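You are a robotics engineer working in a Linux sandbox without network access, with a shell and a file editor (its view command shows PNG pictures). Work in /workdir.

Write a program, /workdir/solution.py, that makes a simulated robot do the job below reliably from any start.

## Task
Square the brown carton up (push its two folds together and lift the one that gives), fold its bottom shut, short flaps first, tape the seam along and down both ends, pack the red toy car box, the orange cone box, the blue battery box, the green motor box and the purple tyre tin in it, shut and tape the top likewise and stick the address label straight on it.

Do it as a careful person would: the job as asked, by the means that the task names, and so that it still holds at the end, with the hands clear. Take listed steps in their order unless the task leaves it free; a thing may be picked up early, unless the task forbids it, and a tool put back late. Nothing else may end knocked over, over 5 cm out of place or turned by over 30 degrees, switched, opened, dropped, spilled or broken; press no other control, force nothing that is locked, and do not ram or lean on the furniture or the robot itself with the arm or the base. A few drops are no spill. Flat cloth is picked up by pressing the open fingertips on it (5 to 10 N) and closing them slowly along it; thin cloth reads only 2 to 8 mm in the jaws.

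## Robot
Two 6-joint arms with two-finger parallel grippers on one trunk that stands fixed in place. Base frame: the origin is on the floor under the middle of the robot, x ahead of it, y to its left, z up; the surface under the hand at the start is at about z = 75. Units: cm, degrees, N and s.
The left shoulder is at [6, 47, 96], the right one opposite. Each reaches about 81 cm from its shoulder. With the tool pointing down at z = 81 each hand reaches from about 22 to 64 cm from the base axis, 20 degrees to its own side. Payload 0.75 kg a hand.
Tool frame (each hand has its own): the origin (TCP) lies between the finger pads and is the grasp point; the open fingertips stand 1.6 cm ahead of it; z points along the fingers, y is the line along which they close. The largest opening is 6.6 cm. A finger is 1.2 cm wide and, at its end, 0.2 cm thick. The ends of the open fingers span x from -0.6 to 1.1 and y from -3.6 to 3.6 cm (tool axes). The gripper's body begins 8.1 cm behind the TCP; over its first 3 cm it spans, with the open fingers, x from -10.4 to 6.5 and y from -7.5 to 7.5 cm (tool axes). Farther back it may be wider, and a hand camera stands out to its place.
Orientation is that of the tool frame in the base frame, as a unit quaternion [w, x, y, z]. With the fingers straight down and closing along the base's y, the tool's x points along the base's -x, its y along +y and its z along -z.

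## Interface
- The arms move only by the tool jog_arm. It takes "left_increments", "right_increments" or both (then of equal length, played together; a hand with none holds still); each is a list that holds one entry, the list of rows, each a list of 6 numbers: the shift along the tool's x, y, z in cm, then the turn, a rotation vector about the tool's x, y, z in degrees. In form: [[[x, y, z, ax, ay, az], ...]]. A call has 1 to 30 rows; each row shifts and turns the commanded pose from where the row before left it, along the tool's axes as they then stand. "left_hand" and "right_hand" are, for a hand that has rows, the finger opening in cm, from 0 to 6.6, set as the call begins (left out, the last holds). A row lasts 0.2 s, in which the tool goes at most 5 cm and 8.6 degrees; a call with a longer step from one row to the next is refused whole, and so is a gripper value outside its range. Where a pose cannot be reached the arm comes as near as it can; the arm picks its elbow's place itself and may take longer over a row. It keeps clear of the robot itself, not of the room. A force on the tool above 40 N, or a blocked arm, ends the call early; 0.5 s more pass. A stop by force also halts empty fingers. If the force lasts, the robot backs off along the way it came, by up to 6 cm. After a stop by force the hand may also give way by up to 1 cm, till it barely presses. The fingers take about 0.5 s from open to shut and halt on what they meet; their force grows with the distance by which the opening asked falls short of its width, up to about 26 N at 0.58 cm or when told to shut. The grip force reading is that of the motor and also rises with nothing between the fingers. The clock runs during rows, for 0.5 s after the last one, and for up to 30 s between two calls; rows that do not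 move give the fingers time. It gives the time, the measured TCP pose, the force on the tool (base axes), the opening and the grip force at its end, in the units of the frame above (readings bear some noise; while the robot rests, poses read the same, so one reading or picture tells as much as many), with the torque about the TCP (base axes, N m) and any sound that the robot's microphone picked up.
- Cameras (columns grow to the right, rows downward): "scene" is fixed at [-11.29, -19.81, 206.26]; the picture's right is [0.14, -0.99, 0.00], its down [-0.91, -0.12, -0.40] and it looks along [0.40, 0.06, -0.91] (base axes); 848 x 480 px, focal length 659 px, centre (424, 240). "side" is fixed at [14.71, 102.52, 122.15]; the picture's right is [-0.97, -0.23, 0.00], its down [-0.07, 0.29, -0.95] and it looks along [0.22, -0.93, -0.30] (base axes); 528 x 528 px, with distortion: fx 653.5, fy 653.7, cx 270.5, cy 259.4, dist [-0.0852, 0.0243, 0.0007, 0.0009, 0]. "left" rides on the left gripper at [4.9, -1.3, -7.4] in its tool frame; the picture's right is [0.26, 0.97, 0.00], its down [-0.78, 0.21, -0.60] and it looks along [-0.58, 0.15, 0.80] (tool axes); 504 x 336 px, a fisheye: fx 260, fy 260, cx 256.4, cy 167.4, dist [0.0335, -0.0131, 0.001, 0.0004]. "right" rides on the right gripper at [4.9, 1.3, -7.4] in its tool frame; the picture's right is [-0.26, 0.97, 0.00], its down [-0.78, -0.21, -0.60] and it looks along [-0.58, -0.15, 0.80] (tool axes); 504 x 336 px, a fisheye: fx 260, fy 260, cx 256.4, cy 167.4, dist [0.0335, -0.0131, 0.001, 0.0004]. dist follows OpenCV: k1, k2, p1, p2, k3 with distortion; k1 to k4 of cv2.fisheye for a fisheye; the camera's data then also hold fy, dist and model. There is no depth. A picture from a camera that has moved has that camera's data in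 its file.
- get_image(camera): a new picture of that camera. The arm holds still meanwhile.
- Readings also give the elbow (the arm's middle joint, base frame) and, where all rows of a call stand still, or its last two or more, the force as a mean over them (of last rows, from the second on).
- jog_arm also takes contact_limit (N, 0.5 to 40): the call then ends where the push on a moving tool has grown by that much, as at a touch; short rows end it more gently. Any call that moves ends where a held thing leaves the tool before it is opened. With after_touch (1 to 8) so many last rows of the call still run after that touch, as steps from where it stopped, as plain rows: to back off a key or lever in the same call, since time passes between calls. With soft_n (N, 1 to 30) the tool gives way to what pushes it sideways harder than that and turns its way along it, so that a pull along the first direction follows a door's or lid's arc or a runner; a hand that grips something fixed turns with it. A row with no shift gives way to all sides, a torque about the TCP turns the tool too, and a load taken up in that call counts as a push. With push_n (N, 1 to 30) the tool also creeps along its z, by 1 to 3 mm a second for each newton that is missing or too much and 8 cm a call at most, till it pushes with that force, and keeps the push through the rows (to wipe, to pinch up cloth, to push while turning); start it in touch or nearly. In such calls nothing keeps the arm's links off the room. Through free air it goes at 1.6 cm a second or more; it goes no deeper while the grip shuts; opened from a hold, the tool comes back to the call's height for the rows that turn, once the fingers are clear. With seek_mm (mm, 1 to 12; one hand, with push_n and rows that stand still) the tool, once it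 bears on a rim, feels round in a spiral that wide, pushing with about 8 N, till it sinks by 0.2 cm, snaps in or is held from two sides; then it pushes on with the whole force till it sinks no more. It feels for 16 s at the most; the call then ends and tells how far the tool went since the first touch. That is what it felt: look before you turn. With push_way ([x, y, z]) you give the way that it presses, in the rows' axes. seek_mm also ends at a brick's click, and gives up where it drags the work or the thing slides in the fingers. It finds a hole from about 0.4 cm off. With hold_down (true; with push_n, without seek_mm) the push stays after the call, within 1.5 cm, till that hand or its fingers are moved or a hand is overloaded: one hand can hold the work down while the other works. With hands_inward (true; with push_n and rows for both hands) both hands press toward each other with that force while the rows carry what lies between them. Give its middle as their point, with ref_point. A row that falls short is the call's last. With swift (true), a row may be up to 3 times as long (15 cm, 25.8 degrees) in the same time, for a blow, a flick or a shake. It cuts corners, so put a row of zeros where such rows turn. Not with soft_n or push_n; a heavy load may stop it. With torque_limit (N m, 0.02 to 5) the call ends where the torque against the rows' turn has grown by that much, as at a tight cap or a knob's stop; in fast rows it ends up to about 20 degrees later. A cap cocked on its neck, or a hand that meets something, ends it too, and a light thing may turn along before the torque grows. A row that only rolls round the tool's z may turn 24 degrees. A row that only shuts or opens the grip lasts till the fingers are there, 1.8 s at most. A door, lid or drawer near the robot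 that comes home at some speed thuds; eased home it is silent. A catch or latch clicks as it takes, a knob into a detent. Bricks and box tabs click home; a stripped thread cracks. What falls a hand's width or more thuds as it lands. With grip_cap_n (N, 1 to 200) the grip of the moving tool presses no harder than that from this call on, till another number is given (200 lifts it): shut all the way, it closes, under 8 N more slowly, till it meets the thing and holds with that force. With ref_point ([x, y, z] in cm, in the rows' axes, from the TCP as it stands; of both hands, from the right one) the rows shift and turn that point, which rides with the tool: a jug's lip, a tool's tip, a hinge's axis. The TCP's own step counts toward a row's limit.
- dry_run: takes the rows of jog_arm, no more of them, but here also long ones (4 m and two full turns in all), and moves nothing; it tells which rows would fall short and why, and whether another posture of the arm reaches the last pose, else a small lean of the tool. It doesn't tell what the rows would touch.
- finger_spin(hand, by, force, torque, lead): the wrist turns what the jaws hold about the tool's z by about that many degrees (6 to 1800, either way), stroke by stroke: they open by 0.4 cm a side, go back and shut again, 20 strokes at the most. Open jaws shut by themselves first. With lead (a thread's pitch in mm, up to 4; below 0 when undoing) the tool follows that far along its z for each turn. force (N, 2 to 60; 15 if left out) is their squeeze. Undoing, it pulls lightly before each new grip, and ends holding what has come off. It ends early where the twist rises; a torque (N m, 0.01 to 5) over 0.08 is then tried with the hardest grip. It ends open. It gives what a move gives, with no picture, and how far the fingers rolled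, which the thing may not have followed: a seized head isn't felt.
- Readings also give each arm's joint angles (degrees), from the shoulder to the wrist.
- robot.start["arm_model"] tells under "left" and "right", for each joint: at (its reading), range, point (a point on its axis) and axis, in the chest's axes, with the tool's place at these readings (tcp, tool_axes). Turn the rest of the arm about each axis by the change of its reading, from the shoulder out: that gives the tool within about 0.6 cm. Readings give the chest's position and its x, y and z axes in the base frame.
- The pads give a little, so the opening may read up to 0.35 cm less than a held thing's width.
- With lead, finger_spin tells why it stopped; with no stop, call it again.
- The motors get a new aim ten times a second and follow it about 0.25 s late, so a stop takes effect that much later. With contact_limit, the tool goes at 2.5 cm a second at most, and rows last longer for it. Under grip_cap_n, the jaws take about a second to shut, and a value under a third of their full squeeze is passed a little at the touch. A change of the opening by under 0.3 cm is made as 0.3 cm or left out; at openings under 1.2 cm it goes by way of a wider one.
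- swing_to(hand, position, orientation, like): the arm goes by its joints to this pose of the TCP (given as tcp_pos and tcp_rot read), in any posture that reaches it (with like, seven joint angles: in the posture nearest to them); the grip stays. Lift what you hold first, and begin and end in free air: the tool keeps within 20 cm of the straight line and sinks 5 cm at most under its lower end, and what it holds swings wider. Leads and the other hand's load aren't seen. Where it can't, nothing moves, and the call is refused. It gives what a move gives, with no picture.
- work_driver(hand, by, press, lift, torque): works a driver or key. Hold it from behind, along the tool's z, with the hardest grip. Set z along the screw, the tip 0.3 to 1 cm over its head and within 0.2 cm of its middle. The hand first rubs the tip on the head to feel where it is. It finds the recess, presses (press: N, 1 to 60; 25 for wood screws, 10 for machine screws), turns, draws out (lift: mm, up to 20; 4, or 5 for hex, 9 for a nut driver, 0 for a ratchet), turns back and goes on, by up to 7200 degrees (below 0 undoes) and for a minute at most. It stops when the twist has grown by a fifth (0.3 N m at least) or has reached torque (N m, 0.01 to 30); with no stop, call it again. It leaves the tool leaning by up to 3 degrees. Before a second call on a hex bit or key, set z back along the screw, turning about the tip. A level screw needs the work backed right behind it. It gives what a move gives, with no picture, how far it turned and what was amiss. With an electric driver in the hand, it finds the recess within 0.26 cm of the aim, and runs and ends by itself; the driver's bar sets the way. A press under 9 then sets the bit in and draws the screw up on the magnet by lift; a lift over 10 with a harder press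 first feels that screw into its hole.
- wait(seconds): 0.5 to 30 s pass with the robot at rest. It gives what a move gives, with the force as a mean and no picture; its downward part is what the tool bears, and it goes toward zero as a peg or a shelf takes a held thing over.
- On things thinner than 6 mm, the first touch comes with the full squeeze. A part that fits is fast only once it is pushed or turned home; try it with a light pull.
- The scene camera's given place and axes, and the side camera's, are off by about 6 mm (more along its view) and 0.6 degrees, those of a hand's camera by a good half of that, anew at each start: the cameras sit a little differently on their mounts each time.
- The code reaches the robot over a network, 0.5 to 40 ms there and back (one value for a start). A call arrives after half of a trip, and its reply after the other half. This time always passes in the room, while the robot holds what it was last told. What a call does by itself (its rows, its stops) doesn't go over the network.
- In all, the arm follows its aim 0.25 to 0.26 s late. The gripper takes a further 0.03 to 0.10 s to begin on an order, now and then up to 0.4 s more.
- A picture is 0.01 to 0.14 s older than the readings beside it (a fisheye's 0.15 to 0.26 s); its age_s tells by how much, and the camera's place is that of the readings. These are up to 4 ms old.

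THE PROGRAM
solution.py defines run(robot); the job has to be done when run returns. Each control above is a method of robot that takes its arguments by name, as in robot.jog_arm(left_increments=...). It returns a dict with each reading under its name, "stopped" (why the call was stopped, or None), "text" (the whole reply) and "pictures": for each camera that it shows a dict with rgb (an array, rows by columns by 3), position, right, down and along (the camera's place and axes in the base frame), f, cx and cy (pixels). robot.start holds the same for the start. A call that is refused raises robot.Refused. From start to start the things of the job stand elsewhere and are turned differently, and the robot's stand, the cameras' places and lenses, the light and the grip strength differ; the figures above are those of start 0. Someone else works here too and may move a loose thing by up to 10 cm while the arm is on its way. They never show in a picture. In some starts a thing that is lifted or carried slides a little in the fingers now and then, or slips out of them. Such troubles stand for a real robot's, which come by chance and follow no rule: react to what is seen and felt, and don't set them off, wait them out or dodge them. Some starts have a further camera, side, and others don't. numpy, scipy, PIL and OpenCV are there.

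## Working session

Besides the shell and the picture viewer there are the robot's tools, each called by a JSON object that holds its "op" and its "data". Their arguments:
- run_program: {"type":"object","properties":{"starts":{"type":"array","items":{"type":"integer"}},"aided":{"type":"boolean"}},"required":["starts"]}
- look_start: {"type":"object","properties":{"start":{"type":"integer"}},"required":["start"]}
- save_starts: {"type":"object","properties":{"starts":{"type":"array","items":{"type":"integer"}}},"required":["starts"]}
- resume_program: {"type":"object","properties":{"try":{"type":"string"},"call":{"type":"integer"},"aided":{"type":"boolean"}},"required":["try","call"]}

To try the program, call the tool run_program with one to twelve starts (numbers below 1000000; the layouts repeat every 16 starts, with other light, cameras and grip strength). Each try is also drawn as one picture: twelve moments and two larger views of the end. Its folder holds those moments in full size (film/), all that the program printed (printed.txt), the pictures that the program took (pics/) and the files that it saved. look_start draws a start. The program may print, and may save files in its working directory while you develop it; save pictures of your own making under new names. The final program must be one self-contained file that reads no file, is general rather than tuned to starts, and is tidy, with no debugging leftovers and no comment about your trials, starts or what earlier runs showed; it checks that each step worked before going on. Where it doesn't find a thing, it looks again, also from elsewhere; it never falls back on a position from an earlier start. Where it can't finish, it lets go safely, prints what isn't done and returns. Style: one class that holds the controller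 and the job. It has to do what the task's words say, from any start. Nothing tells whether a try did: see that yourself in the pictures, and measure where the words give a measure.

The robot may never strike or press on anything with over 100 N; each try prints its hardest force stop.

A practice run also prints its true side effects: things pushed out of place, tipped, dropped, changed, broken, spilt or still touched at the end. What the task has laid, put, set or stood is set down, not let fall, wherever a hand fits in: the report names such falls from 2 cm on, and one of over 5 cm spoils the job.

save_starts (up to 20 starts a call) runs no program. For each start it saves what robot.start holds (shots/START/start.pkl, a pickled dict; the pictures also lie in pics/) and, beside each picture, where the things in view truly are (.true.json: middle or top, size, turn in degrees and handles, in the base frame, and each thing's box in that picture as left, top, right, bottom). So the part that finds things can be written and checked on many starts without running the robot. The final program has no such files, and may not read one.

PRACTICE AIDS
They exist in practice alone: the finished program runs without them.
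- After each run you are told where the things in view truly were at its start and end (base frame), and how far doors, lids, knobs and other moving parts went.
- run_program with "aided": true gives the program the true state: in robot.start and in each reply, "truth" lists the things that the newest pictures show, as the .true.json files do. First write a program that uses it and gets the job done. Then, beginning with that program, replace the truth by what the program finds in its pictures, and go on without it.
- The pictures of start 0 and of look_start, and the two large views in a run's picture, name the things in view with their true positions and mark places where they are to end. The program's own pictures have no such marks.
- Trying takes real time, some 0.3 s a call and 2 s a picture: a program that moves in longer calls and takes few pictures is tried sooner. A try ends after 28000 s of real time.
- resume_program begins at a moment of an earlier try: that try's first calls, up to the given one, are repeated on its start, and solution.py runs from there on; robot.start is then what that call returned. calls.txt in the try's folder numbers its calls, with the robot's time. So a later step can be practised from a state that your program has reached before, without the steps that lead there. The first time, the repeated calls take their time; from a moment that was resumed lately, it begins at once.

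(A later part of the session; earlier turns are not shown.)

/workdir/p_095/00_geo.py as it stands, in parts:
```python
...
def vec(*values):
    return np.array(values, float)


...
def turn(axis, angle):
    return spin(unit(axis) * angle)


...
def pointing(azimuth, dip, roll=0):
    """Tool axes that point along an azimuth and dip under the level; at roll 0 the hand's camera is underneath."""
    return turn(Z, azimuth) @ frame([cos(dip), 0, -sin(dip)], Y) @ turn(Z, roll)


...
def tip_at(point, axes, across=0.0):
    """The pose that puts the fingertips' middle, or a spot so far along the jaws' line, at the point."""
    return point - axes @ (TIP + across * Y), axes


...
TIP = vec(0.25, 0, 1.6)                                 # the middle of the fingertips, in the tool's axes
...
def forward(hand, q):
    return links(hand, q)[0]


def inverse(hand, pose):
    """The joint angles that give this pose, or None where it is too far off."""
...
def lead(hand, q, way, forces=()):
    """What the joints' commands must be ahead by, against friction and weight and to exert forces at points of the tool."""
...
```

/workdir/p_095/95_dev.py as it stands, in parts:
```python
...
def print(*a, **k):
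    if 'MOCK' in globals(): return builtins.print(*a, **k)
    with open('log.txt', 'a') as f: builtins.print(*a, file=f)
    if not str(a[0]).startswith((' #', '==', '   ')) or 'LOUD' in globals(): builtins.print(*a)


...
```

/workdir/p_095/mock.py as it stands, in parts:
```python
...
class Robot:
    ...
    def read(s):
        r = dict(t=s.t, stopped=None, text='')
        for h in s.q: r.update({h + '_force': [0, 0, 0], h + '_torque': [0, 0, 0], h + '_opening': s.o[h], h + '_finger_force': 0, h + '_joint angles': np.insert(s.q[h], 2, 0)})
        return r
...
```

```bash
cd /workdir && cat p/35_flaps.py p/90_run.py p/95_dev.py; tail -5 runs/096_start0/log.txt | cut -c1-250
```

```text
    # ------------------------------------------------------------ folding an end shut

    def on_near_flap(self, angle, off=0.0):
        """The left hand's pose with its shut fingers on the near short flap at this angle, or so far off it."""
        radius, out = np.interp(angle, (30, 100), (5.2, 3.9)), 0.3 + off
        pose = self.finger((-11.3 + radius * sin(angle) - out * cos(angle), np.interp(angle, (80, 102), (-1, 1)),
                            radius * cos(angle) + out * sin(angle)), pointing(-25, 42, -60))
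        force = 0 if off else np.interp(angle, (0, 35), (0, 4))
        return pushing(pose, self.body()[1] @ (force * vec(cos(angle), 0, -sin(angle))))

    def on_far_flap(self, angle, radius=None, off=0.0):
        """The right hand's pose with the farther of its open fingers on the far short flap at this angle, or so far off it."""
        radius, lean = radius or np.interp(angle, (30, 95), (5.5, 6.6)), np.interp(angle, (20, 90), (28, 12))
        pose = self.finger((11.3 - radius * sin(angle) + (0.3 + off) * cos(angle), -1,
                            radius * cos(angle) + (0.2 + off) * sin(angle)), turn(X, lean) @ WEDGE, 3.3)
        force = 0 if off else np.interp(angle - self.upper[0], (0, 35, 105), (0, 26, 38)) / radius
        return pushing(pose, self.body()[1] @ (force * vec(-cos(angle), 0, -sin(angle))))

    def wedging(self, along, high, force=0):
        """The right hand's pose with its open fingers between the short flaps' edges."""
        return pushing(self.finger((along, -3.6, high), pointing(0, 86, 90)), -force * Z)

    def on_long_flap(self, hand, angle, force=0.0, up=0.0, along=None):
        """The pose with the flank of the shut fingers on the edge of the hand's long flap, bearing down on it."""
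        side, level = SIDE[hand], self.body()[1]
        axes = level @ pointing(-78 * side, np.interp(angle, (55, 85), (15, 26)), 180)
        edge = self.at(along or (-5.5 if hand == 'left' else 0), side * 7.7 * (1 - sin(angle)), 0.45 + 7.7 * cos(angle) + 0.17 * sin(angle) + up)
        return pushing((edge - axes @ vec(-1.2, 0, -0.4), axes), -force * Z)

    def crease(self, hand, first, last):
        """Folds the hand's long flap on between these angles."""
        self.move(**{hand: [self.on_long_flap(hand, angle, np.interp(angle, (35, 60, 85), (8.5, 6, 5.5)))
                            for angle in range(first, last + 1, 5)]}, step=0.7)
        self.say(f'{hand} {last}')
        require(self.lag(hand)[2] < (0.75 if last < 60 else 1.5), f'the {hand} flap is jammed')

    def let_go(self, hand):
        """Lets the hand's long flap come up gently, and leaves it."""
        self.move(**{hand: [self.on_long_flap(hand, angle, np.interp(angle, (45, 80), (0, 4))) for angle in range(80, 34, -5)]
                     + [self.on_long_flap(hand, 20, up=3), shifted(self.on_long_flap(hand, 0, up=6), 4 * SIDE[hand] * Y)]}, step=1.5)

    def fold_short_flaps(self):
        """Folds both short flaps in, and leaves the right hand's open fingers holding them down."""
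        near = [self.on_near_flap(min(angle + max(angle - 50, 0) / 3, 102)) for angle in range(-15, 106, 8)]
        far = [self.on_far_flap(angle) for angle in range(-15, 90, 8)]
        self.travel(left=self.on_near_flap(-25, 3), right=shifted(self.on_far_flap(max(self.upper[0] - 30, -15)), 4.5 * Z),
                    left_hand=0, right_hand=6.6)
        self.confirm('carton')
        if self.upper[0]:       # a creased far flap cannot bear against the near one; pressed down, it pins the carton
            self.move(left=near[0], right=[self.on_far_flap(angle, 3.8) for angle in range(20, 101, 10)], step=1)
            self.say('pinned')
            self.move(left=near, step=1)
            self.say('near')
            self.move(right=[self.on_far_flap(90, 3.8, 1.5), self.on_far_flap(80, 6.2, 2), self.on_far_flap(85, 6.2)], step=1)
        else:
            self.move(left=near, right=far, step=1)
        self.say('short flaps')
        self.note(UPRIGHT, (90, 90, 0, 0), self.lower)
        self.find('carton', [self.look('scene')], 3, 10)
        self.note(UPRIGHT, (55, 55, 0, 0), self.lower)
        self.move(right=[self.wedging(1.6, -0.4, 4), self.wedging(1.0, -1.8, 4)], step=0.7)
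        self.say('far down')
        self.move(right=self.wedging(0, -3, 4), step=0.5)
        self.say('wedge')
        self.move(left=[self.on_near_flap(90, 1.5), self.on_near_flap(30, 5), self.on_near_flap(20, 9)], step=1.5)
        self.say('wedged')

    def fold_shut(self):
        """Folds the upper end's short flaps in and the left flap over them, which keeps them down; then the right flap."""
        if not self.upper[2]:
            self.bring(self.bench())
            self.fold_short_flaps()
            self.travel(left=self.on_long_flap('left', 0, up=3))
            self.move(left=self.on_long_flap('left', 0), step=1)
            self.crease('left', 0, 40)
            self.move(right=[self.wedging(0, -2), self.wedging(0, 11), shifted(self.wedging(0, 15), -7 * Y)], step=2)
            self.crease('left', 45, 85)
            self.note(UPRIGHT, (90, 90, 42, 0), self.lower)
            self.let_go('left')
            self.find_carton()
        self.travel(right=self.on_long_flap('right', 0, up=3), right_hand=0)
        self.confirm('carton')
        self.move(right=self.on_long_flap('right', 0), step=1)
        self.crease('right', 0, 85)
        self.note(UPRIGHT, AJAR, self.lower)
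        self.let_go('right')
        self.find_carton()

    def on_face(self, angle, off=0.0):
        """The right hand's pose with its shut fingertips on the creased right flap at this angle, or so far off it."""
        out, force = 0.65 + off, 0 if off else np.interp(angle, (40, 90), (0, 8))
        pose = self.finger((5.5, 5 * sin(angle) - out * cos(angle) - 7.7, 0.45 + 5 * cos(angle) + out * sin(angle)),
                           pointing(80, 55, 180))
        return pushing(pose, self.body()[1] @ (force * vec(0, cos(angle), -sin(angle))))

    def holding(self, along, across, high, force=0, dip=28):
        """The left hand's pose with its shut fingers laid over the long flaps."""
        return pushing(self.finger((along, across, 1.35 + high), pointing(-80, dip, 180)), -force * Z)

    def hold_shut(self):
        """Closes both long flaps, the right one ahead, and leaves the left hand pressing on their seam."""
        self.travel(left=self.on_long_flap('left', 20, up=3, along=-3), right=self.on_face(20, 3), left_hand=0, right_hand=0)
        self.confirm('carton')
        angles = range(30, 91, 5)
        self.move(left=[self.on_long_flap('left', angle, np.interp(angle, (35, 85), (0, 6)), along=-3) for angle in angles],
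                  right=[self.on_face(min(30 + 1.3 * (angle - 30), 90)) for angle in angles], step=0.7)
        self.say('closed')
        self.move(left=[self.holding(-3, -2.4, 0, 8), self.holding(-3, -2.4, 0, 19)], step=0.5)
        self.move(right=[self.on_face(90, 0.5), self.on_face(90, 3), shifted(self.on_face(90, 7), -12 * Y)], step=2)
        self.say('held')
        self.note(UPRIGHT, SHUT, self.lower)

    # ------------------------------------------------------------ the job

    def steps(self):
        return [('finding the things', self.get_bearings), ('squaring the carton up', self.open_up),
                ('standing it up', self.stand_up), ('folding its bottom shut', self.fold_shut), ('taping its bottom', self.seal),
                ('turning it over', self.turn_over),
                *[(f'packing the {name}', lambda name=name: self.pack(name)) for name in GOODS],
                ('folding its top shut', self.fold_top), ('taping its top', self.seal), ('sticking the label on', self.stick_label)]

    def open_up(self):
        if self.attitude is None:
            self.square_up()
            self.lock_square()
        require(self.find_carton() > 72, 'its walls do not stand square')

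    def fold_top(self):
        self.find_carton()
        self.fold_shut()

    def withdraw(self):
        """Puts down what the hands still hold, notes where they lost the rest, and draws them back."""
        self.last = self.robot.wait(seconds=1)
        for hand in SIDE:
            point, axes = self.aim[hand] = self.pose(hand)
            self.rebase(hand)
            if hand in self.held and self.opening(hand) < 1:
                self.place[self.held.pop(hand)[0]] = (point + axes @ np.vstack([TIP, self.load[hand]]).mean(0)) * (1, 1, 0)
                self.load[hand], self.weight[hand], self.contact[hand] = np.zeros((0, 3)), [], TIP
            if hand not in self.held:
                self.grip(hand, min(self.opening(hand) + 1.5, 6.6))
                away = point + (6 * Z if axes[2, 2] < -0.75 else 2 * Z - 4 * axes[:, 2]), axes
                if leeway(hand, away) > 6:
                    self.move(**{hand: away}, step=1.5)
        for hand in SIDE.keys() - self.held:
            self.park(hand)
        for _, put_down in list(self.held.values()):
            put_down()
        self.park()

    def recover(self):
        """After a mishap: frees the hands, and looks at how things now are."""
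        self.withdraw()
        if self.gun_astray:
            self.right_gun()
        if self.attitude is not None:
            self.find_carton()

    def attempt(self, what, step):
        """Does a step, beginning anew after each mishap; tells whether it got done."""
        for again in range(5):
            try:
                if again:
                    self.recover()
                step()
                return True
            except (RuntimeError, self.robot.Refused) as error:
                print(f'While {what}: {error}')
        return False


import pickle, glob, os, time
np.set_printoptions(precision=1, suppress=True, linewidth=200)


import builtins
def print(*a, **k):
    if 'MOCK' in globals(): return builtins.print(*a, **k)
    with open('log.txt', 'a') as f: builtins.print(*a, file=f)
    if not str(a[0]).startswith((' #', '==', '   ')) or 'LOUD' in globals(): builtins.print(*a)


class Counter:
    def __init__(s, robot): s.r = robot; s.n = 0; s.start = robot.start; s.Refused = getattr(robot, 'Refused', Exception); s.truth = {}
    def __getattr__(s, k):
        def f(**a):
            out = getattr(s.r, k)(**a); s.n += 1
            if k == 'get_image': s.truth.update({t['name']: dict(t, n=s.n) for t in out.get('truth', [])})
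            elif out.get('stopped') and 'contact_limit' not in a: print('   STOP', s.n, out['stopped'][:60])
            if out.get('sound'): print('   SOUND', s.n, out['sound'])
            return out
        return f


class Dev(Packer):
    def told(s, since=0):
        T = {n: t for n, t in s.robot.truth.items() if t['n'] > since}; c = T.get('brown carton')
        return (f"C{c['centre']} {c.get('yaw')} t{c.get('tilt')} " if c else '') + ' '.join(sorted(f"{n.split()[2][0]}{n.split()[3][0]}={t['now']:.0f}" for n, t in T.items() if n.startswith('brown') and 'now' in t and abs(t['now']) > 1 and n[13:] not in ('back wall',)))
    def label_truth(s):
        if 'MOCK' in globals() or not VERBOSE: return ''
        s.look('scene'); t = s.robot.truth.get('address label'); return f"{t['centre']} {t.get('yaw')} t{t.get('tilt')} {t.get('foot_top_z')}" if t else ''
    def gun_lies(s):
        t = s.robot.truth.get('red tape gun'); return f"G{t['centre']} {t.get('yaw')} t{t.get('tilt')} h{t.get('handles')}" if t else ''
    def gun_truth(s, n):
        t = s.robot.truth.get('red tape gun')
        if 'tape gun' in s.place or not t or t['n'] <= n or 'handles' not in t: return ''
        p, R = s.pose('right'); c = vec(*t['handles'][0]); w = vec(*t['centre']) - c; a = unit(np.cross(w, R[:, 1])); h = turn(a, -11.3) @ unit(w); b = np.cross(a, h)
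        P = c + 23.3 * h - 2.7 * b; m, K = s.body(); ht = R.T @ h
        return f"roller{(P - m) @ K - RIM * Z} lean {np.degrees(np.arcsin(h @ K[:, :2]))} swing {heading((-ht[0], ht[2])):.1f} off{R.T @ (P - p) - s.contact['right']}"
    def say(s, *a, cams=('scene',)):
        if 'MOCK' in globals() or not VERBOSE: return
        n = s.robot.n
        for c in cams: s.log.append(('say', a[0], {k: v for k, v in s.look(c).items() if k != 'tint'}, {h: s.pose(h) for h in SIDE}, s.gains, dict(s.robot.truth)))
        print(f' #{n}', *[np.round(v, 2) if isinstance(v, (float, np.ndarray)) else {k: round(float(w), 2) for k, w in v.items()} if isinstance(v, dict) else v for v in a], *[f"{h[0]}{s.lag(h)}" for h in SIDE], s.told(n), s.gun_truth(n))
    def keep(s, *a):
        if 'MOCK' not in globals(): s.log.append((*a, {}))
    def find(s, name, views, *a, **k):
        if 'MOCK' in globals(): return True
        before = s.place[name]; r = Packer.find(s, name, views, *a, **k)
        if s.index and (name not in GOODS or len(a) or len(views) > 1 or apart(before, s.place[name]) > 1):
            s.log.append((name, s.place[name], s.looks[name], [{k: v for k, v in p.items() if k != 'tint'} for p in views], s.gains, dict(s.robot.truth)))
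            print(f' #{s.robot.n} found' if r else f' #{s.robot.n} NOT FOUND', name, s.place[name], f'{apart(before, s.place[name]):.1f}', s.told(s.robot.n - 6) if name == 'carton' else '')
        return r


def saved_state(start):
    best = []
    for folder in sorted(glob.glob('/workdir/runs/*/calls.txt'))[-40:]:
        times = {int(l.split()[0]): float(l.split()[1]) for l in open(folder) if l[0].isdigit()}
        for path in glob.glob(folder[:-9] + 'state_*.pkl'):
            n = int(path.split('_')[-1][:-4])
            if abs(times.get(n, -9) - start['t']) < 0.3:
                st = pickle.load(open(path, 'rb'))
                best.append((abs(times[n] - start['t']) + sum(np.linalg.norm(forward(h, np.delete(start[h + '_joint angles'], 2) + st['offset'][h])[0] - st['aim'][h][0]) for h in SIDE), path, n))
    return min(best)[1:]


def run(robot):
    resumed = 'MOCK' not in globals() and ('arm_model' not in robot.start or robot.start.get('t', 1) > 0)
    d = Dev.__new__(Dev) if resumed else Dev(Counter(robot)); d.log = []; first = 0
    if 'MOCK' in globals(): robot.prepare(d); first = 1
    elif resumed:
        d.robot = Counter(robot); path, n = saved_state(robot.start); print('from', path[14:]); state = pickle.load(open(path, 'rb')); d.former = None; d.gun_astray = False; d.__dict__.update(state); d.robot.n = n; d.last = d.robot.wait(seconds=0.5)
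        first = globals().get('STEP', state['index'] + 1)
    try:
        for d.index, (what, step) in list(enumerate(d.steps()))[first:globals().get('LAST')]:
            if 'MOCK' in globals(): robot.stage = f'{d.index} {what[-14:]}'; step(); continue
            if not d.attempt(what, step): print('FAIL', what, d.robot.n); break
            pickle.dump({k: v for k, v in d.__dict__.items() if k not in ('robot', 'log', 'last')}, open(f'state_{d.robot.n}.pkl', 'wb')); print(f'== {d.index} {what} #{d.robot.n} t={d.last["t"]:.0f}')
        else: 'MOCK' in globals() or print('ALL DONE')
    except RuntimeError as e: print('FAIL', what, d.robot.n, e)
    finally:
        if 'MOCK' not in globals(): pickle.dump(d.log, open('finds.pkl', 'wb'))
  over 3 [ 1.4 -0.6  0.2] -0.56 2.3 C[42.4, -7.7  39.8 off[-1.1  2.4 -0.6]
  over 4 [ 1.5 -0.6  0.1] -0.6 2.41 C[42.4, -7.7  39.6 off[-1.1  3.3 -0.6]
  over 5.5 [ 2.1 -0.8  0.1] -1.06 2.45 C[42.4, -7.7  40.1 off[-1.1  4.1 -0.4]
  near  42.5 off[-1.4  0.9  0.8]
GRASP -9.6 2.3
```

```bash
cd /workdir && cat p/30_square.py p/45_pack.py p/50_label.py
```

```text
    # ------------------------------------------------------------ the carton's state

    def note(self, axes, upper, lower):
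        """Takes the carton to stand with these axes, turned by its heading, and with its flaps at these angles."""
        self.attitude, self.upper, self.lower = axes, upper, lower
        self.looks['carton'] = 'brown', resting(panels(axes, upper, lower))

    def body(self, place=None, axes=None):
        """The pose of the carton's middle, as it is or as it would rest at a place with these axes."""
        middle, level = spot(self.place['carton'] if place is None else place)
        axes = self.attitude if axes is None else axes
        return middle - panels(axes, self.upper, self.lower)[..., 2].min() * Z, level @ axes

    def at(self, along, across, high):
        """The point so far along the carton's seam, across it and above its upper short flaps' hinges."""
        middle, axes = self.body()
        return middle + axes @ vec(along, across, RIM + high)

    def over_carton(self, place):
        """Whether a place lies within the upright carton's walls."""
        middle, axes = self.body()
        return np.all(np.abs((spot(place)[0] - middle) @ axes)[:2] < (11.3, 7.8))

    def finger(self, point, axes, across=0.0):
        """The pose for a fingertip at such a point, with tool axes given in the carton's."""
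        return tip_at(self.at(*point), self.body()[1] @ axes, across)

    def stand_back(self):
        """Takes the hands to where their cameras see the carton from its sides; gives all cameras' pictures."""
        target = spot(self.place['carton'])[0] + 8 * Z
        self.travel(**{hand: easiest(hand, [self.viewpoint(hand, target, pointing(-azimuth * SIDE[hand], dip), 40)
                                            for dip in (42, 55) for azimuth in (90, 105)]) for hand in SIDE},
                    left_hand=6.6, right_hand=6.6)
        return [self.look(name) for name in ('scene', *SIDE)]

    def find_carton(self):
        """Finds the opened carton from above and from its sides; gives the angle between its walls.

        After it has been carried, it may stand as was meant or have fallen back to how it stood before.
        """
        views = self.stand_back()
        if self.former:
            guises = (self.attitude, self.upper, self.lower), self.former
            found = [match(views, ('brown', resting(panels(*guise))), self.place['carton'], 18, 85) for guise in guises]
            self.say('guises', *[np.append(*result[:2]) for result in found], cams=())
            best = int(found[1][1] > found[0][1])
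            self.note(*guises[best])
            self.place['carton'], self.former = found[best][0], None
        views = self.seek('carton', views)
        figures, score, share = fit(views, 'brown', lambda at: within(at, resting(panels(self.attitude, self.upper, self.lower, at[3]))),
                                    np.append(self.place['carton'], 88), vec(0.4, 0.4, 2, 3))
        self.place['carton'] = figures[:3]
        self.say('square', figures, score, share, cams=())
        return figures[3]

    # ------------------------------------------------------------ squaring the carton

    def stop_pose(self, place, along, inward, high, lean=26):
        """The left hand's pose with its shut fingers at the flat carton's left fold."""
        return tip_at(within(place, (along, 19.2 - inward, high + 0.25)), turn(Z, place[2]) @ pointing(-90, 90 - lean, 180))

    def lift_pose(self, place, along, inward, high, lean=14):
        """The right hand's pose with the pad of its outer finger at the flat carton's right fold."""
        return tip_at(within(place, (along, inward - 18.5, high)), turn(Z, place[2]) @ turn(X, lean) @ DOWN, -3.3)

    def make_room(self):
        """Slides the flat carton to where it lies straight and both its folds can be got at."""
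        sheet = block((-12.7, -18.6, 0.5), (12.7, 18.6, 0.5))

        def merit(place):
            hands = [hand_points(self.stop_pose(place, -3, -1, 0.3), 0), hand_points(self.lift_pose(place, -3, -1.5, 0.3))]
            return (3 * min(self.room(np.vstack([within(place, sheet), *hands]), 'carton'), 2) - 0.3 * abs(place[2])
                    - 0.2 * abs(place[0] - near) - max(near - place[0], 0) - 0.1 * abs(place[1] + 17))

        near = max(42, self.place['table'][0] + 13)
        for _ in range(4):
            above = self.viewpoint('right', spot(self.place['tape gun'])[0] - 8 * X, pointing(45, 70), 40)
            self.travel(right=above)
            views = [self.look('scene'), self.look('right')]
            self.seek('tape gun', views)
            self.seek('carton', views)
            now = self.place['carton']
            best = max((vec(near + x, y, angle) for x in (0, 2) for y in range(-30, -5) for angle in (-8, 0, 8)), key=merit)
            if merit(now) > merit(best) - 1.5:
                return
            press = [tip_at(within(place, (-2, -4, 1)), turn(Z, place[2]) @ DOWN) for place in np.linspace(now, best, 6)]
            self.travel(right=shifted(press[0], 2 * Z), right_hand=6.6)
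            sink = -(self.touch('right', press[0]) + 1.0) * Z
            self.move(right=[shifted(pose, sink) for pose in press], step=0.8, angle=3, touching=['right'])
            self.move(right=shifted(press[-1], 5 * Z), step=1)

    def square_up(self):
        """Pushes the two folds together, lifts the right one and takes it over till the walls stand square."""
        for height in (0.8, 0.65, 0.95, 0.5, 0.8):
            self.make_room()
            if self.raise_fold(self.place['carton'], height):
                return
        raise RuntimeError('the carton does not open')

    def raise_fold(self, place, height):
        """One go at it, with the right fingertip so high against its fold; tells whether the carton gave."""
        def left(inward, high, lean=26):
            return self.stop_pose(place, -3, inward, high + level['left'], lean)

        def right(inward, high, lean=14):
            return self.lift_pose(place, -3, inward, high + level['right'], lean)

        def follow(*angles):
            squeeze = np.interp(angles, (2, 10, 25, 45, 70, 90), (0.5, 2.1, 2.1, 1.2, 0.7, 0.3))
            self.move(left=[left(np.interp(a, (2, 10, 45, 90), (-0.3, 0.6, 0.3, -0.5)), np.interp(a, (60, 78), (-0.3, 3)),
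                                 np.interp(a, (60, 82), (26, 36))) for a in angles],
                      right=[right(first + 15 * (1 - cos(a)) + more, height - 0.5 + 15 * sin(a) - np.interp(a, (25, 60), (0, 1.3)),
                                   np.interp(a, (30, 90), (14, 4))) for a, more in zip(angles, squeeze)],
                      step=0.7, touching=SIDE)

        def span():
            return np.linalg.norm(self.tip('left') - self.tip('right', -3.3))

        level = dict.fromkeys(SIDE, 0)
        self.travel(left=left(-1, 4), right=right(-1.5, 4), left_hand=0, right_hand=6.6)
        self.move(left=left(-1, 1.5), right=right(-1.5, 1.5), step=1)
        level['left'], level['right'] = -self.touch('left', left(-1, 0)), -self.touch('right', right(-1.5, 0))
        self.move(left=left(-0.8, 0), right=right(-1.5, height), step=0.5)
        self.move(left=left(-0.3, -0.3), right=right(-0.6, height), step=0.4, touching=SIDE)
        first = self.touch('right', right(-0.6, height), turn(Z, place[2]) @ Y, 3.5, needed=False) - 0.6
        flat = span()
        self.say('at folds', level, first, flat)
        if first < 2:
            follow(*range(4, 17, 2))
            follow(*range(19, 38, 3))
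            self.say('pushed', span() - flat)
        if first >= 2 or not 0.8 < flat - span() < 4.5 or self.lag('right') @ Y > -0.4:
            self.move(left=[left(-0.8, 0)] * 2 + [left(-1, 5)], right=[right(1, 2), right(-1.5, 2), right(-1.5, 5)], step=0.7)
            return False
        follow(*range(40, 62, 3))
        follow(*range(64, 92, 3))
        self.say('arc')
        top = vec(*self.tip('right', 3.3)[:2], TABLE + 15.75 + level['right'])
        self.move(right=pushing(tip_at(top, turn(Z, place[2]) @ turn(X, -4) @ DOWN, 3.3), (0, 3, -19)), angle=2)
        self.move(left=[left(-2, 5, 36), left(-6, 12, 36)], step=1.5)
        self.say('held')
        self.place['carton'] = vec(*within(place, (0, 7.6 + first, 0))[:2], place[2])
        self.note(LYING, OPEN, OPEN)
        return True

    def lock_square(self):
        """Folds in the left short flap, which keeps the walls square."""
        place = self.place['carton']

        def push(angle, out=0.5):
            point = (-4.65 - 5.5 * cos(angle) - out * sin(angle), 11.3 - 5.5 * sin(angle) + out * cos(angle), 8)
            return tip_at(within(place, point), turn(Z, place[2]) @ pointing(-30, 20))

        self.travel(left=shifted(push(-20), 5 * Y + 4 * Z))
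        self.move(left=push(-20))
        self.move(left=[pushing(push(angle), np.interp(angle, (0, 35), (0, 4)) * vec(sin(angle), -cos(angle), 0))
                        for angle in range(-10, 101, 10)], step=1)
        self.say('flap')
        self.move(left=[push(70), push(30, 1.5), shifted(push(-20), 3 * Y + 2 * Z), shifted(push(-20), 5 * Y + 7 * Z)], step=1.5)
        self.move(right=[shifted(self.aim['right'], up * Z) for up in (0, 1, 6)], step=1)
        self.note(LYING, (48, 0, 0, 0), OPEN)


    # ------------------------------------------------------------ packing

    def on_thing(self, name, place, dip, up=0.0, back=0.0, tilt=0.0):
        """The pose round a thing at this place, or so far above and behind; the hand points along the place's heading.

        With a tilt, hand and thing lean about one of the thing's lower edges.
        """
        (_, width, height), (middle, level) = GOODS[name], spot(place)
        edge, axes = -np.sign(tilt) * width / 2 * Y, level @ turn(X, tilt) @ pointing(0, dip)
        point = edge + turn(X, tilt) @ (vec(3.3 - abs(SLOTS[name][1]), 0, height - 0.3) - edge)
        return middle + level @ point + up * Z - back * axes[:, 2], axes

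    def ease(self, hand, name, place, dip):
        """How well the hand can come down round a thing at this place; negative where it cannot."""
        poses = [self.on_thing(name, place, dip, *off) for off in ((0, 0), (1, 10), (8, 0))]
        free = min(leeway(hand, pose) for pose in poses) - 10
        if free < -10:
            return -99
        points = np.vstack([hand_points(pose, min(GOODS[name][1] + 1.6, 6.6)) for pose in poses])
        return min(free, 12, 8 * self.room(points, name, 'tray'))

    def grasps(self, name, place, hands, dips):
        """Ways to take up a thing at this place, as ease, hand, place and dip, the best first."""
        length, width, _ = GOODS[name]
        places = [place + (0, 0, turned) for turned in range(0, 360, 30 if length == width else 180)]
        return sorted(((self.ease(hand, name, place, dip) - dip / 100, hand, place, dip)
                       for place in places for hand in hands for dip in dips), key=lambda grasp: -grasp[0])

    def holds(self, hand):
        return 2.3 < self.opening(hand) < 6.3

    def pick(self, name, hands, dips):
        """Takes a thing up by its sides, in the best of these ways; gives the hand and its dip."""
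        width, before = GOODS[name][1], vec(0, 0, 0)
        for _ in range(4):
            _, hand, place, dip = self.grasps(name, self.place[name], hands, dips)[0]
            self.travel(**{hand: self.on_thing(name, place, dip, 1, 10), hand + '_hand': 6.6})
            if apart(place, before) < 0.8:
                break
            before = place
            self.seek(name, [self.look(hand), self.look('scene')])
        self.move(**{hand: self.on_thing(name, place, dip, 0.5, 3.5), hand + '_hand': min(width + 1.8, 6.6)}, step=2)
        self.move(**{hand: self.on_thing(name, place, dip)}, step=1, touching=[hand])
        require(self.lag(hand)[2] < 1, f'the fingers do not get round the {name}')
        self.grip(hand, 0, touching=[hand], grip_cap_n=200)
        self.say('gripped', name, hand, dip, place, self.opening(hand))
        require(self.holds(hand), f'the {name} is not between the fingers')
        point, axes = self.on_thing(name, place, dip)
        self.load[hand] = (within(place, LOOKS[name][1][0]) - point) @ axes
        self.held[hand] = name, lambda: self.put_by(hand, name, dip)
        del self.place[name]
        self.move(**{hand: self.on_thing(name, place, dip, 6)}, step=1.5)
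        return hand, dip

    def put(self, hand, name, place, dip, start, over, tilt=0.0):
        """Feels down from a height over a place till the thing rests on what is there, lets it go and rises so high."""
        pose = self.on_thing(name, place, dip, start, tilt=tilt)
        self.move(**{hand: pose}, step=1.5)
        sunk = self.touch(hand, pose, most=start + 1.2, needed=False, firm=0.7)
        self.say('down', name, self.opening(hand), start - sunk)
        require(self.holds(hand), f'the {name} has slipped')
        self.grip(hand, min(self.opening(hand) + 1.2, 6.6), touching=[hand])
        self.load[hand], self.place[name] = np.zeros((0, 3)), place
        del self.held[hand]
        self.move(**{hand: [self.on_thing(name, place, dip, up, tilt=tilt) for up in (6, over)]}, step=2)

    def put_by(self, hand, name, dip):
        """Sets the thing down on the table, at a place from which the right hand can take it to the carton."""
        def merit(place):
            worst = min(8 * self.room(within(place, block((-4.5, -4, 0.5), (4.5, 4, 0.5))), 'platform'), self.ease(hand, name, place, dip))
            if worst > 0:
                worst = min(worst, max(self.ease('right', name, place + (0, 0, turned), 61) for turned in (0, 180)))
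            return min(worst, 9) - 0.1 * apart(place, middle)

        edge = self.place['table'][0]
        middle = vec(max(38, edge + 8), self.place['carton'][1] + 20)
        place = max((vec(*(middle + (x, y)), angle) for x in (-8, -4, 0, 4, 8) for y in (-4, -1, 2, 5) for angle in range(0, 360, 30)
                     if middle[0] + x > edge + 6), key=merit)
        self.say('relay', place, merit(place), cams=())
        self.travel(**{hand: self.on_thing(name, place, dip, 7)})
        self.put(hand, name, place, dip, 2, 7)

    def stow(self, name):
        """Takes a thing to its slot in the carton; the hand leans so that its body keeps clear of the end walls."""
        self.find_carton()
        self.bring(self.berth())
        self.park('left')
        self.pick(name, ['right'], [61])
        along, across = SLOTS[name]
        slot = vec(*self.at(along, across, 0)[:2], self.place['carton'][2] + 90 * np.sign(across))
        tilt = -6 * np.sign(along * across) * max(abs(along) - 2.8, 0)
        self.travel(right=self.on_thing(name, slot, 61, 20.5, tilt=tilt))
        self.confirm('carton')
        self.put('right', name, slot, 61, 5, 20.5, tilt)
        self.travel(right=self.vantage('right', self.at(0, 0, -8), Z, 32), right_hand=6.6)
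        self.seek(name, [self.look('right')], 8, 30)

    def pack(self, name):
        """Puts a thing in the carton with the right hand; where that cannot get at it, it is first set beside the carton."""
        self.park()
        overview = self.look('scene')
        overview['clear'] *= unhidden(overview, [within(self.place['tape gun'], points) for points in BULK['tape gun']])
        for other in GOODS.keys() & self.place.keys() - {name}:
            self.find(other, [overview])
        self.seek(name, [overview], 12, 90)
        if not self.over_carton(self.place[name]):
            if self.grasps(name, self.place[name], ['right'], [61])[0][0] < 3:
                hand, dip = self.pick(name, SIDE, (61, 75, 90))
                self.put_by(hand, name, dip)
            self.stow(name)
        require(self.over_carton(self.place[name]), f'the {name} is not in the carton')
        del self.place[name]

    # ------------------------------------------------------------ the label

    def pinching(self, place, along, high, dip, back=0.0):
        """The left hand's pose, so far behind a point over a label's place, for a label that dips away from it."""
        axes = spot(place)[1] @ turn(Y, dip) @ pointing(-13, 0, 90)
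        return tip_at(within(place, (along, 0, high)) - back * axes[:, 2], axes)

    def take_label(self):
        """Pinches the label's overhang and peels it off the feeder."""
        self.seek('label', [self.look('scene')])
        place = self.place['label']
        self.travel(left=shifted(self.pinching(place, -4.4, 7.9, 18, 6), 3 * Z), left_hand=3.2)
        self.move(left=[self.pinching(place, -4.4, 7.9, 18, back) for back in (4, 0)], step=1)
        self.grip('left', 0, touching=['left'], grip_cap_n=200)
        self.say('pinched', self.opening('left'))
        self.move(left=[self.pinching(place, along, high, dip) for along, high, dip in
                        ((-4.3, 9.4, 20), (-4, 12, 22), (-2.8, 16, 20), (-3.5, 19.5, 15))], step=0.7)

    def sight_label(self, place, along, high):
        """Where the label would come to lie that the hand holds over this place."""
        def model(at):
            return [within(at, [(along + x, y, high + z) for x, z in ends for y in (-3.8, 3.8)])
                    for ends in zip(curve(at[3]), curve(at[3])[1:])]

        def curve(droop):
            dips = 15 + droop * vec(0, 0.6, 0.9, 1)
            return np.cumsum([(-1.3 * cos(15), 1.3 * sin(15)), *zip(2.85 * cos(dips), -2.85 * sin(dips))], axis=0)

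        seen = self.look('scene')
        at, _, share = fit([seen], 'white', model, np.append(place, 25), vec(0.5, 0.5, 3, 5))
        self.say('label', at, at[:3] - place, share)
        require(share > 0.5, 'the label is not in the hand')
        return at[:3]

    def dabbing(self, place, along, across, up=0.0):
        """The right hand's pose with its fingertips pressing on the label at this place, or so far above."""
        pose = tip_at(within(place, (along, across, 10.8 + up)), spot(place)[1] @ pointing(85, 65, 180))
        return pushing(pose, (0 if up else -9) * Z)

    def lay_label(self):
        """Lays the label along the seam, its far end first, and presses it on before letting it go."""
        self.find('carton', [self.look('scene')])
        goal = vec(*self.at(0, 2.5, 0)[:2], self.place['carton'][2])
        self.move(left=self.pinching(goal, -3.4, 19.5, 15))
        place = 2 * goal - self.sight_label(goal, -3.4, 19.5)
        self.move(left=self.pinching(place, -3.4, 19.5, 15))
        self.travel(right=self.dabbing(goal, 3, -14, 6), right_hand=1.8)
        self.move(left=[self.pinching(place, *where) for where in ((-3.4, 16, 15), (-3.7, 14.5, 15), (-4.1, 13, 15), (-4.2, 12.2, 18))],
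                  step=0.5)
        self.say('laid', self.label_truth(), cams=())
        self.move(right=[self.dabbing(goal, 3.9, 0, 3), self.dabbing(goal, 3.9, 0, 0.5), self.dabbing(goal, 3.9, 0),
                         self.dabbing(goal, 3.9, 0, 1.5), self.dabbing(goal, 1, 0, 1.5), self.dabbing(goal, 1, 0)], step=1)
        self.say('pinned', self.label_truth(), cams=())
        self.move(left=[self.pinching(place, -4.2, 12.5, 18)] * 4, left_hand=1.3)
        self.say('opened', self.label_truth(), cams=())
        self.move(left=[self.pinching(place, -7, 12.5, 18), self.pinching(place, -9, 14, 18, 2)], step=0.5)
        self.say('left', self.label_truth(), cams=())
        self.move(right=self.dabbing(goal, 1, 0, 3), step=1)

    def label_on_carton(self):
        """The label's place on the carton's top, or None."""
        self.park()
        views = [self.look('scene')]
        self.find('carton', views)
        place, _, share = match(views, ('white', [slab(11.4, 7.6, 10.7, 10.9)]), self.place['carton'], 6, 35)
        self.say('on carton', place, place - self.place['carton'], share, self.label_truth(), cams=())
        return place if share > 0.6 and self.over_carton(place) else None

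    def stick_label(self):
        """Sticks the label on the carton's top and presses it down all over."""
        if self.label_on_carton() is None:
            self.take_label()
            self.lay_label()
        place = self.label_on_carton()
        require(place is not None, 'the label is not on the carton')
        self.travel(right=self.dabbing(place, 0, 0, 3), right_hand=1.8)
        for along, across in [(along, across) for along in (0, -3.9, 3.9) for across in (0, -2.6, 2.6)]:
            self.move(right=[self.dabbing(place, along, across, up) for up in (2.2, 0, 0, 0, 2.2)], step=1)
        place = self.label_on_carton()
        require(place is not None and abs(place[2] - self.place['carton'][2]) < 8, 'the label is not straight on the carton')
```

View /workdir/runs/096_start0/film.png

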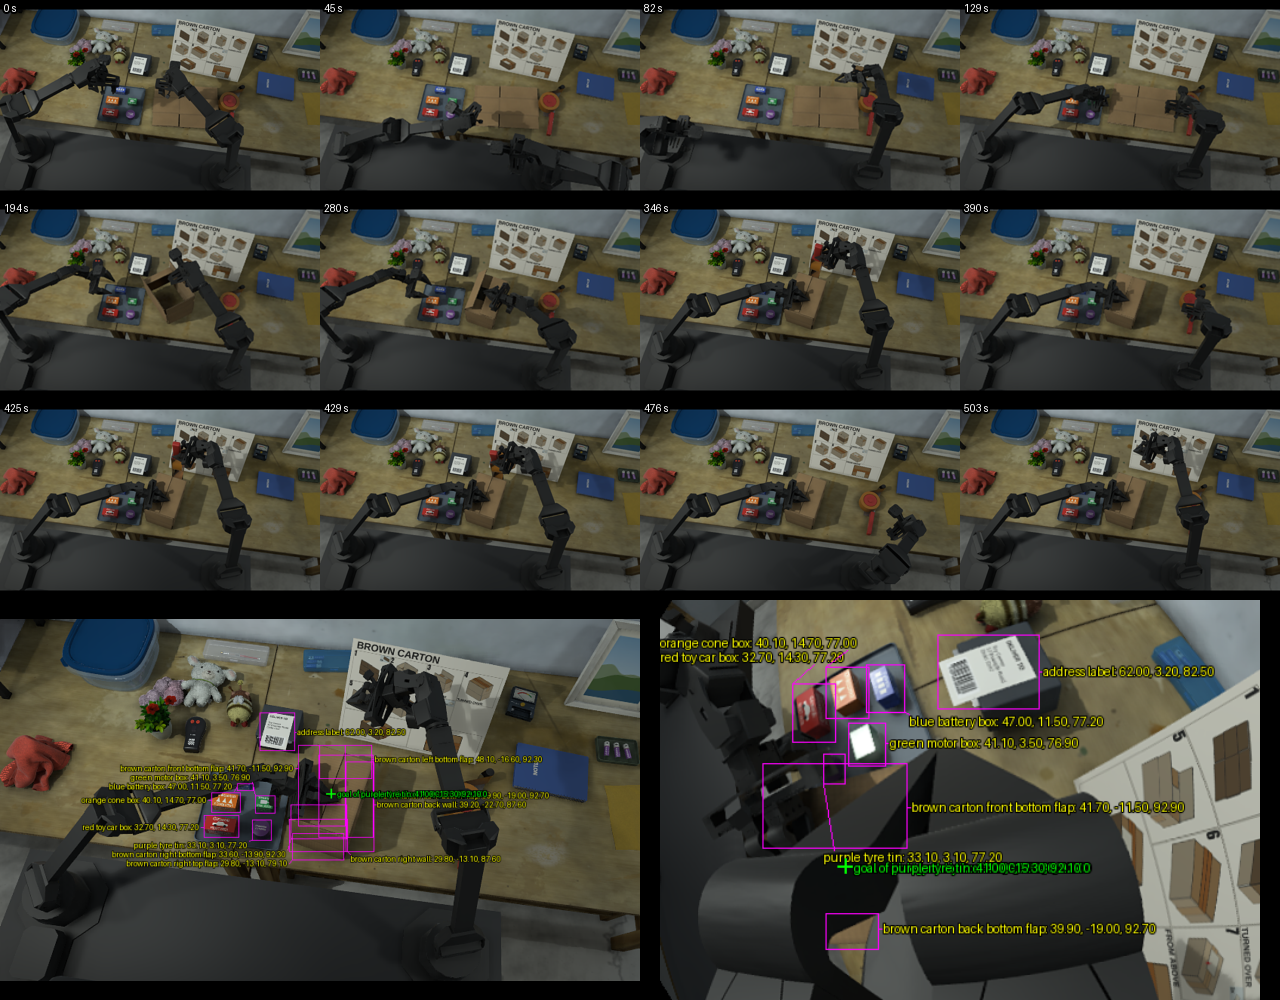

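```bash
cd /workdir && grep -n "held\|pressed\|rolled\|felt\|sighted\|While\|lifted" runs/095_start8/log.txt | head -14 | cut -c1-330; echo; grep -n "held\|pressed\|rolled\|felt\|sighted\|While\|lifted" runs/095_start0/log.txt | head -16 | cut -c1-330; tail -22 runs/096_start0/calls.txt | cut -c1-200
```

```text
9: #72 held l[-0.1 -0.1 -0.1] r[-0.   0.3 -0. ] C[42.0, -1.4, 75.2] -89.0 t0 lw=91 rw=91 
40: #155 held l[-0.2  0.3 -0.7] r[-0.1  0.2 -0.1] C[39.7, -3.6, 87.6] 165.0 t90 bb=90 fb=87 lb=90 lw=89 rb=90 rw=89 
42: #166 lifted 2.17 l[-0.3  0.3 -0.7] r[ 0.3 -0.   0.1] C[39.7, -3.6, 87.6] 165.0 t90 bb=90 fb=87 lb=90 lw=89 rb=90 rw=89 roller[ 25.6 -32.7  -8.9] lean [50.2  1.4] swing 40.1 off[-0.8 -0.4 -0.6]
44: #173 sighted [-1.3 -0.3] 0.6825397 l[-0.3  0.3 -0.7] r[-0.1  0.1  0.2] C[39.7, -3.6, 87.6] 165.0 t90 bb=90 fb=87 lb=90 lw=89 rb=90 rw=89 roller[ 7.4 -0.7  5.1] lean [13.3 -2.5] swing 40.9 off[-0.6 -1.1 -0.4]
45: #179 felt -0.93 l[-0.3  0.3 -0.7] r[0.2 0.2 0.8] C[39.7, -3.6, 87.6] 165.0 t90 bb=90 fb=87 lb=90 lw=89 rb=90 rw=89 roller[7.6 0.2 2.4] lean [14.2 -1.4] swing 41.1 off[ 0.4 -0.9 -0.6]
46: #182 sighted [-0.5  0.6] 0.72303003 l[-0.3  0.3 -0.7] r[0.1 0.1 0.5] C[39.7, -3.6, 87.6] 165.0 t90 bb=90 fb=87 lb=90 lw=89 rb=90 rw=89 roller[ 7.4 -0.2  4.1] lean [13.8 -2.2] swing 40.6 off[ 0.4 -0.9 -0.8]
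47: #189 pressed l[-0.3  0.3 -0.7] r[-1.3  0.5 -0.1] C[37.7, -2.9, 87.6] 166.0 t90 bb=90 fb=87 lb=90 lw=89 rb=90 rw=89 roller[10.4 -0.4 -5.3] lean [10.  -2.7] swing 40.8 off[-0.4  2.1 -0.4]
48: #192 rolled [1.1 2.8 3.  3.  3. ] [7.1, -0.6, -8.3] l[-0.3  0.3 -0.7] r[-1.1  0.6 -0.1] C[37.7, -2.9, 87.6] 166.0 t90 bb=90 fb=87 lb=90 lw=89 rb=90 rw=89 roller[10.1 -0.5 -0.1] lean [16.7 -2.9] swing 40.4 off[-0.6  1.9 -0.6]
49: #199 pressed l[-0.3  0.3 -0.7] r[ 0.2 -1.1 -0.8] C[37.7, -2.9, 87.6] 166.0 t90 bb=90 fb=87 lb=90 lw=89 rb=90 rw=89 roller[10.2 -1.6 -0.3] lean [14.2 -4.2] swing 40.8 off[-0.3 -0.7 -0.6]
50: #203 rolled [0.7 1.4 2.2 3.  3.  3. ] [13.4, 3.3, -2.6] l[-0.5  0.2 -0.7] r[ 1.8 -2.1 -1.4] C[35.7, -2.3, 87.6] 166.0 t90 bb=90 fb=87 lb=90 lw=87 rb=90 rw=87 roller[ 7.8 -2.  -2.5] lean [15.  -4.3] swing 41.4 off[-0.6  2.  -0.1]
51: #211 pressed l[-0.2  0.1 -0.8] r[ 0.3 -0.4 -0. ] C[40.8, 4.6, 87.6] 137.0 t90 bb=90 fb=87 lb=90 lw=87 rb=90 roller[ 3.5 -2.   0.4] lean [ 5.5 -5.8] swing 38.0 off[-1.4 -0.4 -1.1]
52: #218 rolled [0.6 1.2 1.3 1.1 1.3 1.5 1.8 2.4 3. ] [3.4, 6.0, -1.0] l[-0.3 -0.  -0.8] r[-1.  -0.1 -0.6] C[40.4, 4.3, 87.6] 136.0 t90 bb=90 fb=88 lb=90 lw=87 rb=90 roller[-12.8  -2.9  -1.7] lean [ 7.6 -8.9] swing 35.8 off[-2.1 -1.5 -1.7]
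53: #227 sighted [0.5 2.1] 0.53659207 l[-0.3  0.1 -0.8] r[-0.1  0.   0.1] C[40.5, 4.4, 87.6] 136.0 t90 bb=90 fb=88 lb=90 lw=87 rb=90 roller[-15.4   6.3   3.5] lean [54.  18.7] swing 62.0 off[ 4.7 -0.8  4.3]
54: #234 pressed l[ 0.2  0.4 -0.8] r[ 1.2 -0.9  0.5] C[41.6, 5.5, 87.5] 136.0 t90 bb=90 fb=85 lb=90 lw=87 rb=90 roller[-7.9  3.2  1.8] lean [62.9 16.5] swing 61.2 off[2.8 2.  2.6]

9: #77 held l[-0.1  0.1 -0.4] r[ 0.   0.1 -0.2] C[42.9, -16.3, 75.2] -89.0 t0 lw=90 rw=90 
40: #156 held l[-0.  -0.  -0.4] r[-0.3 -0.1 -0.1] C[42.5, -7.6, 87.6] 169.0 t90 bb=90 fb=88 lb=90 lw=89 rb=90 rw=89 
42: #167 lifted 2.16 l[-0.  -0.  -0.5] r[ 0.  -0.  -0.1] C[42.5, -7.6, 87.6] 169.0 t90 bb=90 fb=88 lb=90 lw=89 rb=90 rw=89 roller[ 27.6 -38.  -10.4] lean [45.6  1.2] swing 44.8 off[-0.6 -0.3  0.7]
44: #174 sighted [-1.1 -0.2] 0.8901216 l[-0.  -0.  -0.5] r[0.2 0.1 0.2] C[42.5, -7.6, 87.6] 169.0 t90 bb=90 fb=88 lb=90 lw=89 rb=90 rw=89 roller[9.1 0.8 4.5] lean [13.7  1.9] swing 45.0 off[-0.4  0.1  1.3]
45: #178 felt -1.44 l[-0.  -0.  -0.6] r[-0.1  0.2  0.5] C[42.5, -7.6, 87.6] 169.0 t90 bb=90 fb=88 lb=90 lw=89 rb=90 rw=89 roller[8.8 1.3 2.3] lean [14.3  1.9] swing 45.0 off[0.9 0.5 0.6]
46: #181 sighted [-0.3  0.3] 0.903264 l[-0.  -0.  -0.6] r[-0.4  0.1 -0.1] C[42.5, -7.6, 87.6] 169.0 t90 bb=90 fb=88 lb=90 lw=89 rb=90 rw=89 roller[8.5 0.8 3.4] lean [13.3  1. ] swing 44.4 off[0.7 0.5 0.4]
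47: #188 pressed l[-0.2 -0.1 -0.6] r[-0.8  0.4 -0. ] C[42.5, -7.7, 87.6] 169.0 t90 bb=90 fb=88 lb=90 lw=89 rb=90 rw=89 roller[13.2  0.6 -5. ] lean [12.1  0.4] swing 43.8 off[0.2 3.8 0.4]
48: #191 rolled [1.  2.2 3.  3.  3. ] [15.0, 2.9, -0.7] l[-0.3 -0.1 -0.6] r[-0.9  0.2 -0.3] C[42.3, -7.7, 87.6] 169.0 t90 bb=90 fb=88 lb=90 lw=89 rb=90 rw=89 roller[13.2  0.1  0.1] lean [21.3 -0.6] swing 43.1 off[0.  4.7 0.2]
49: #198 pressed l[-0.2 -0.1 -0.6] r[-0.2 -0.2  0. ] C[42.3, -7.7, 87.6] 169.0 t90 bb=90 fb=88 lb=90 lw=89 rb=90 rw=89 roller[11.  -0.5  2.3] lean [14.3 -1.2] swing 42.4 off[-0.3  0.7 -0.1]
50: #202 rolled [-0.4 -0.3 -0.4 -0.1 -0.1 -0.1] [7.3, 3.0, 8.7] l[-0.3 -0.1 -0.6] r[ 0.3 -0.1 -0. ] C[42.3, -7.7, 87.6] 169.0 t90 bb=90 fb=90 lb=90 lw=89 rb=90 rw=89 roller[ 4.4 -0.2  1.9] lean [ 5.  -0.5] swing 42.6 off[-0.3  0.6 -0. ]
51: #210 pressed l[-0.1  0.1 -0.6] r[-0.4 -0.2  0. ] C[42.3, -7.6, 87.6] 169.0 t90 bb=90 fb=90 ft=1 lb=90 lw=89 rb=90 rw=89 roller[ 3.9 -0.3  1.9] lean [ 4.5 -0.7] swing 43.0 off[-0.2  0.7  0.1]
52: #217 rolled [ 0.  -0.1 -0.1 -0.  -0.1 -0.1 -0.1 -0.1 -0.1] [4.6, 2.8, 10.3] l[-0.1  0.1 -0.6] r[ 0.3 -0.3  0. ] C[42.3, -7.5, 87.6] 169.0 t90 bb=90 fb=90 ft=2 lb=90 lw=89 rb=90 rw=89 roller[-9.5 -0.2  1.9] lean [11.3  0. ] swing 43.6 off[-0.1  0.6  0.2]
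53: #226 sighted [1.1 1.5] 0.62309337 l[-0.2  0.2 -0.5] r[ 0.2 -0.3 -0.1] C[42.3, -7.5, 87.6] 170.0 t90 bb=90 fb=90 ft=2 lb=90 lw=89 rb=90 rw=89 roller[-13.8   5.3   3.8] lean [55.1 15.7] swing 59.2 off[3.6 0.2 4.3]
54: #233 pressed l[-0.2  0.2 -0.5] r[ 0.1 -0.3  0.3] C[42.3, -7.5, 87.6] 170.0 t90 bb=90 fb=90 ft=2 lb=90 lw=89 rb=90 rw=89 roller[-12.5   4.3  -1.7] lean [48.7 17.7] swing 61.9 off[ 3.4 -1.9  3.1]
55: #236 rolled [0.9 1.1 1.2 1.4 1.4] [-9.3, 1.2, -0.3] l[-0.2  0.2 -0.5] r[ 0.  -0.1  0.2] C[42.4, -7.5, 87.6] 170.0 t90 bb=90 fb=90 ft=2 lb=90 lw=89 rb=90 rw=89 roller[-12.5   4.6  -6.4] lean [48.1 18.5] swing 62.1 off[ 3.5 -2.   3. ]
61:While taping its bottom: some of the tape is missing
226 455.6 s jog_arm
227 460.4 s jog_arm
228 462.8 s jog_arm
229 464.5 s jog_arm
230 469.5 s jog_arm
231 471.9 s jog_arm
232 473.2 s jog_arm
233 476.2 s jog_arm
234 476.3 s get_image
235 477.4 s wait
236 477.4 s get_image
237 480.5 s jog_arm
238 481.9 s jog_arm
239 483.8 s jog_arm
240 487.6 s jog_arm
241 488.9 s jog_arm
242 490.7 s jog_arm
243 493.1 s jog_arm
244 497.5 s jog_arm
245 501.6 s jog_arm
246 502.8 s jog_arm
247 502.9 s get_image
```

```bash
cd /workdir && grep "==" runs/095_start8/log.txt; cat p/x p/b; python - <<'E'
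import os
src=open('p/00_geo.py').read()+open('p/10_see.py').read()
exec(src)
# compliance of the left hand in the holding pose
for C,yaw in (((41,-12),-13),((41,-17),-11)):
  for dip,ac in ((28,-2.4),(35,5),(50,5)):
    L=turn(Z,yaw); pose=tip_at(vec(*C,93.8)+L@vec(-3,ac,0),L@pointing(-80,dip,180)); q=inverse('left',pose)
    if q is None: print(C,dip,'far'); continue
    def tip(F):
        p,R=forward('left',q+lead('left',q,0*q,[(TIP,F)])); return p+R@TIP
    print(C,dip,np.round(q),np.round([(tip(10*a)-tip(0*a))@L for a in L.T],1).tolist())
E
```

```text
== 0 finding the things #40 t=83
== 1 squaring the carton up #86 t=170
== 2 standing it up #103 t=202
== 3 folding its bottom shut #148 t=288
#!/bin/bash
# x NAME [FROM CALL [STEP]] : build with an experiment appended
cd /workdir; n=$1; shift; p/b "$@"; cat x/$n.py >> solution.py
#!/bin/bash
# b [STEP] : build the dev solution
cd /workdir; cat p/[0-9][0-9]_*.py > solution.py; echo "VERBOSE = ${V:-1}" >> solution.py
[ -n "$1" ] && echo "STEP = $1" >> solution.py
python -m pyflakes solution.py 2>/dev/null | grep -v "STEP"; true
(41, -12) 28 [52. 42. 68. 70. 38. 92.] [[2.0, 1.3, 0.3], [1.2, 1.2, -0.3], [0.2, -0.2, 3.2]]
(41, -12) 35 [46. 34. 79. 62. 42. 94.] [[1.6, 1.0, 0.4], [1.0, 1.2, -0.4], [0.2, -0.3, 2.8]]
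(41, -12) 50 [ 49.  37.  66.  34.  52. 121.] [[1.6, 1.0, 0.4], [1.0, 1.3, -0.4], [0.2, -0.3, 2.8]]
(41, -17) 28 [ 56.  51.  51.  59.  37. 108.] [[2.3, 1.4, 0.3], [1.3, 1.1, -0.3], [0.2, -0.2, 3.7]]
(41, -17) 35 [ 51.  40.  67.  56.  40. 105.] [[1.9, 1.2, 0.4], [1.1, 1.2, -0.4], [0.2, -0.2, 3.2]]
(41, -17) 50 [ 53.  46.  49.  29.  55. 132.] [[1.9, 1.2, 0.3], [1.1, 1.3, -0.5], [0.2, -0.3, 3.2]]
```

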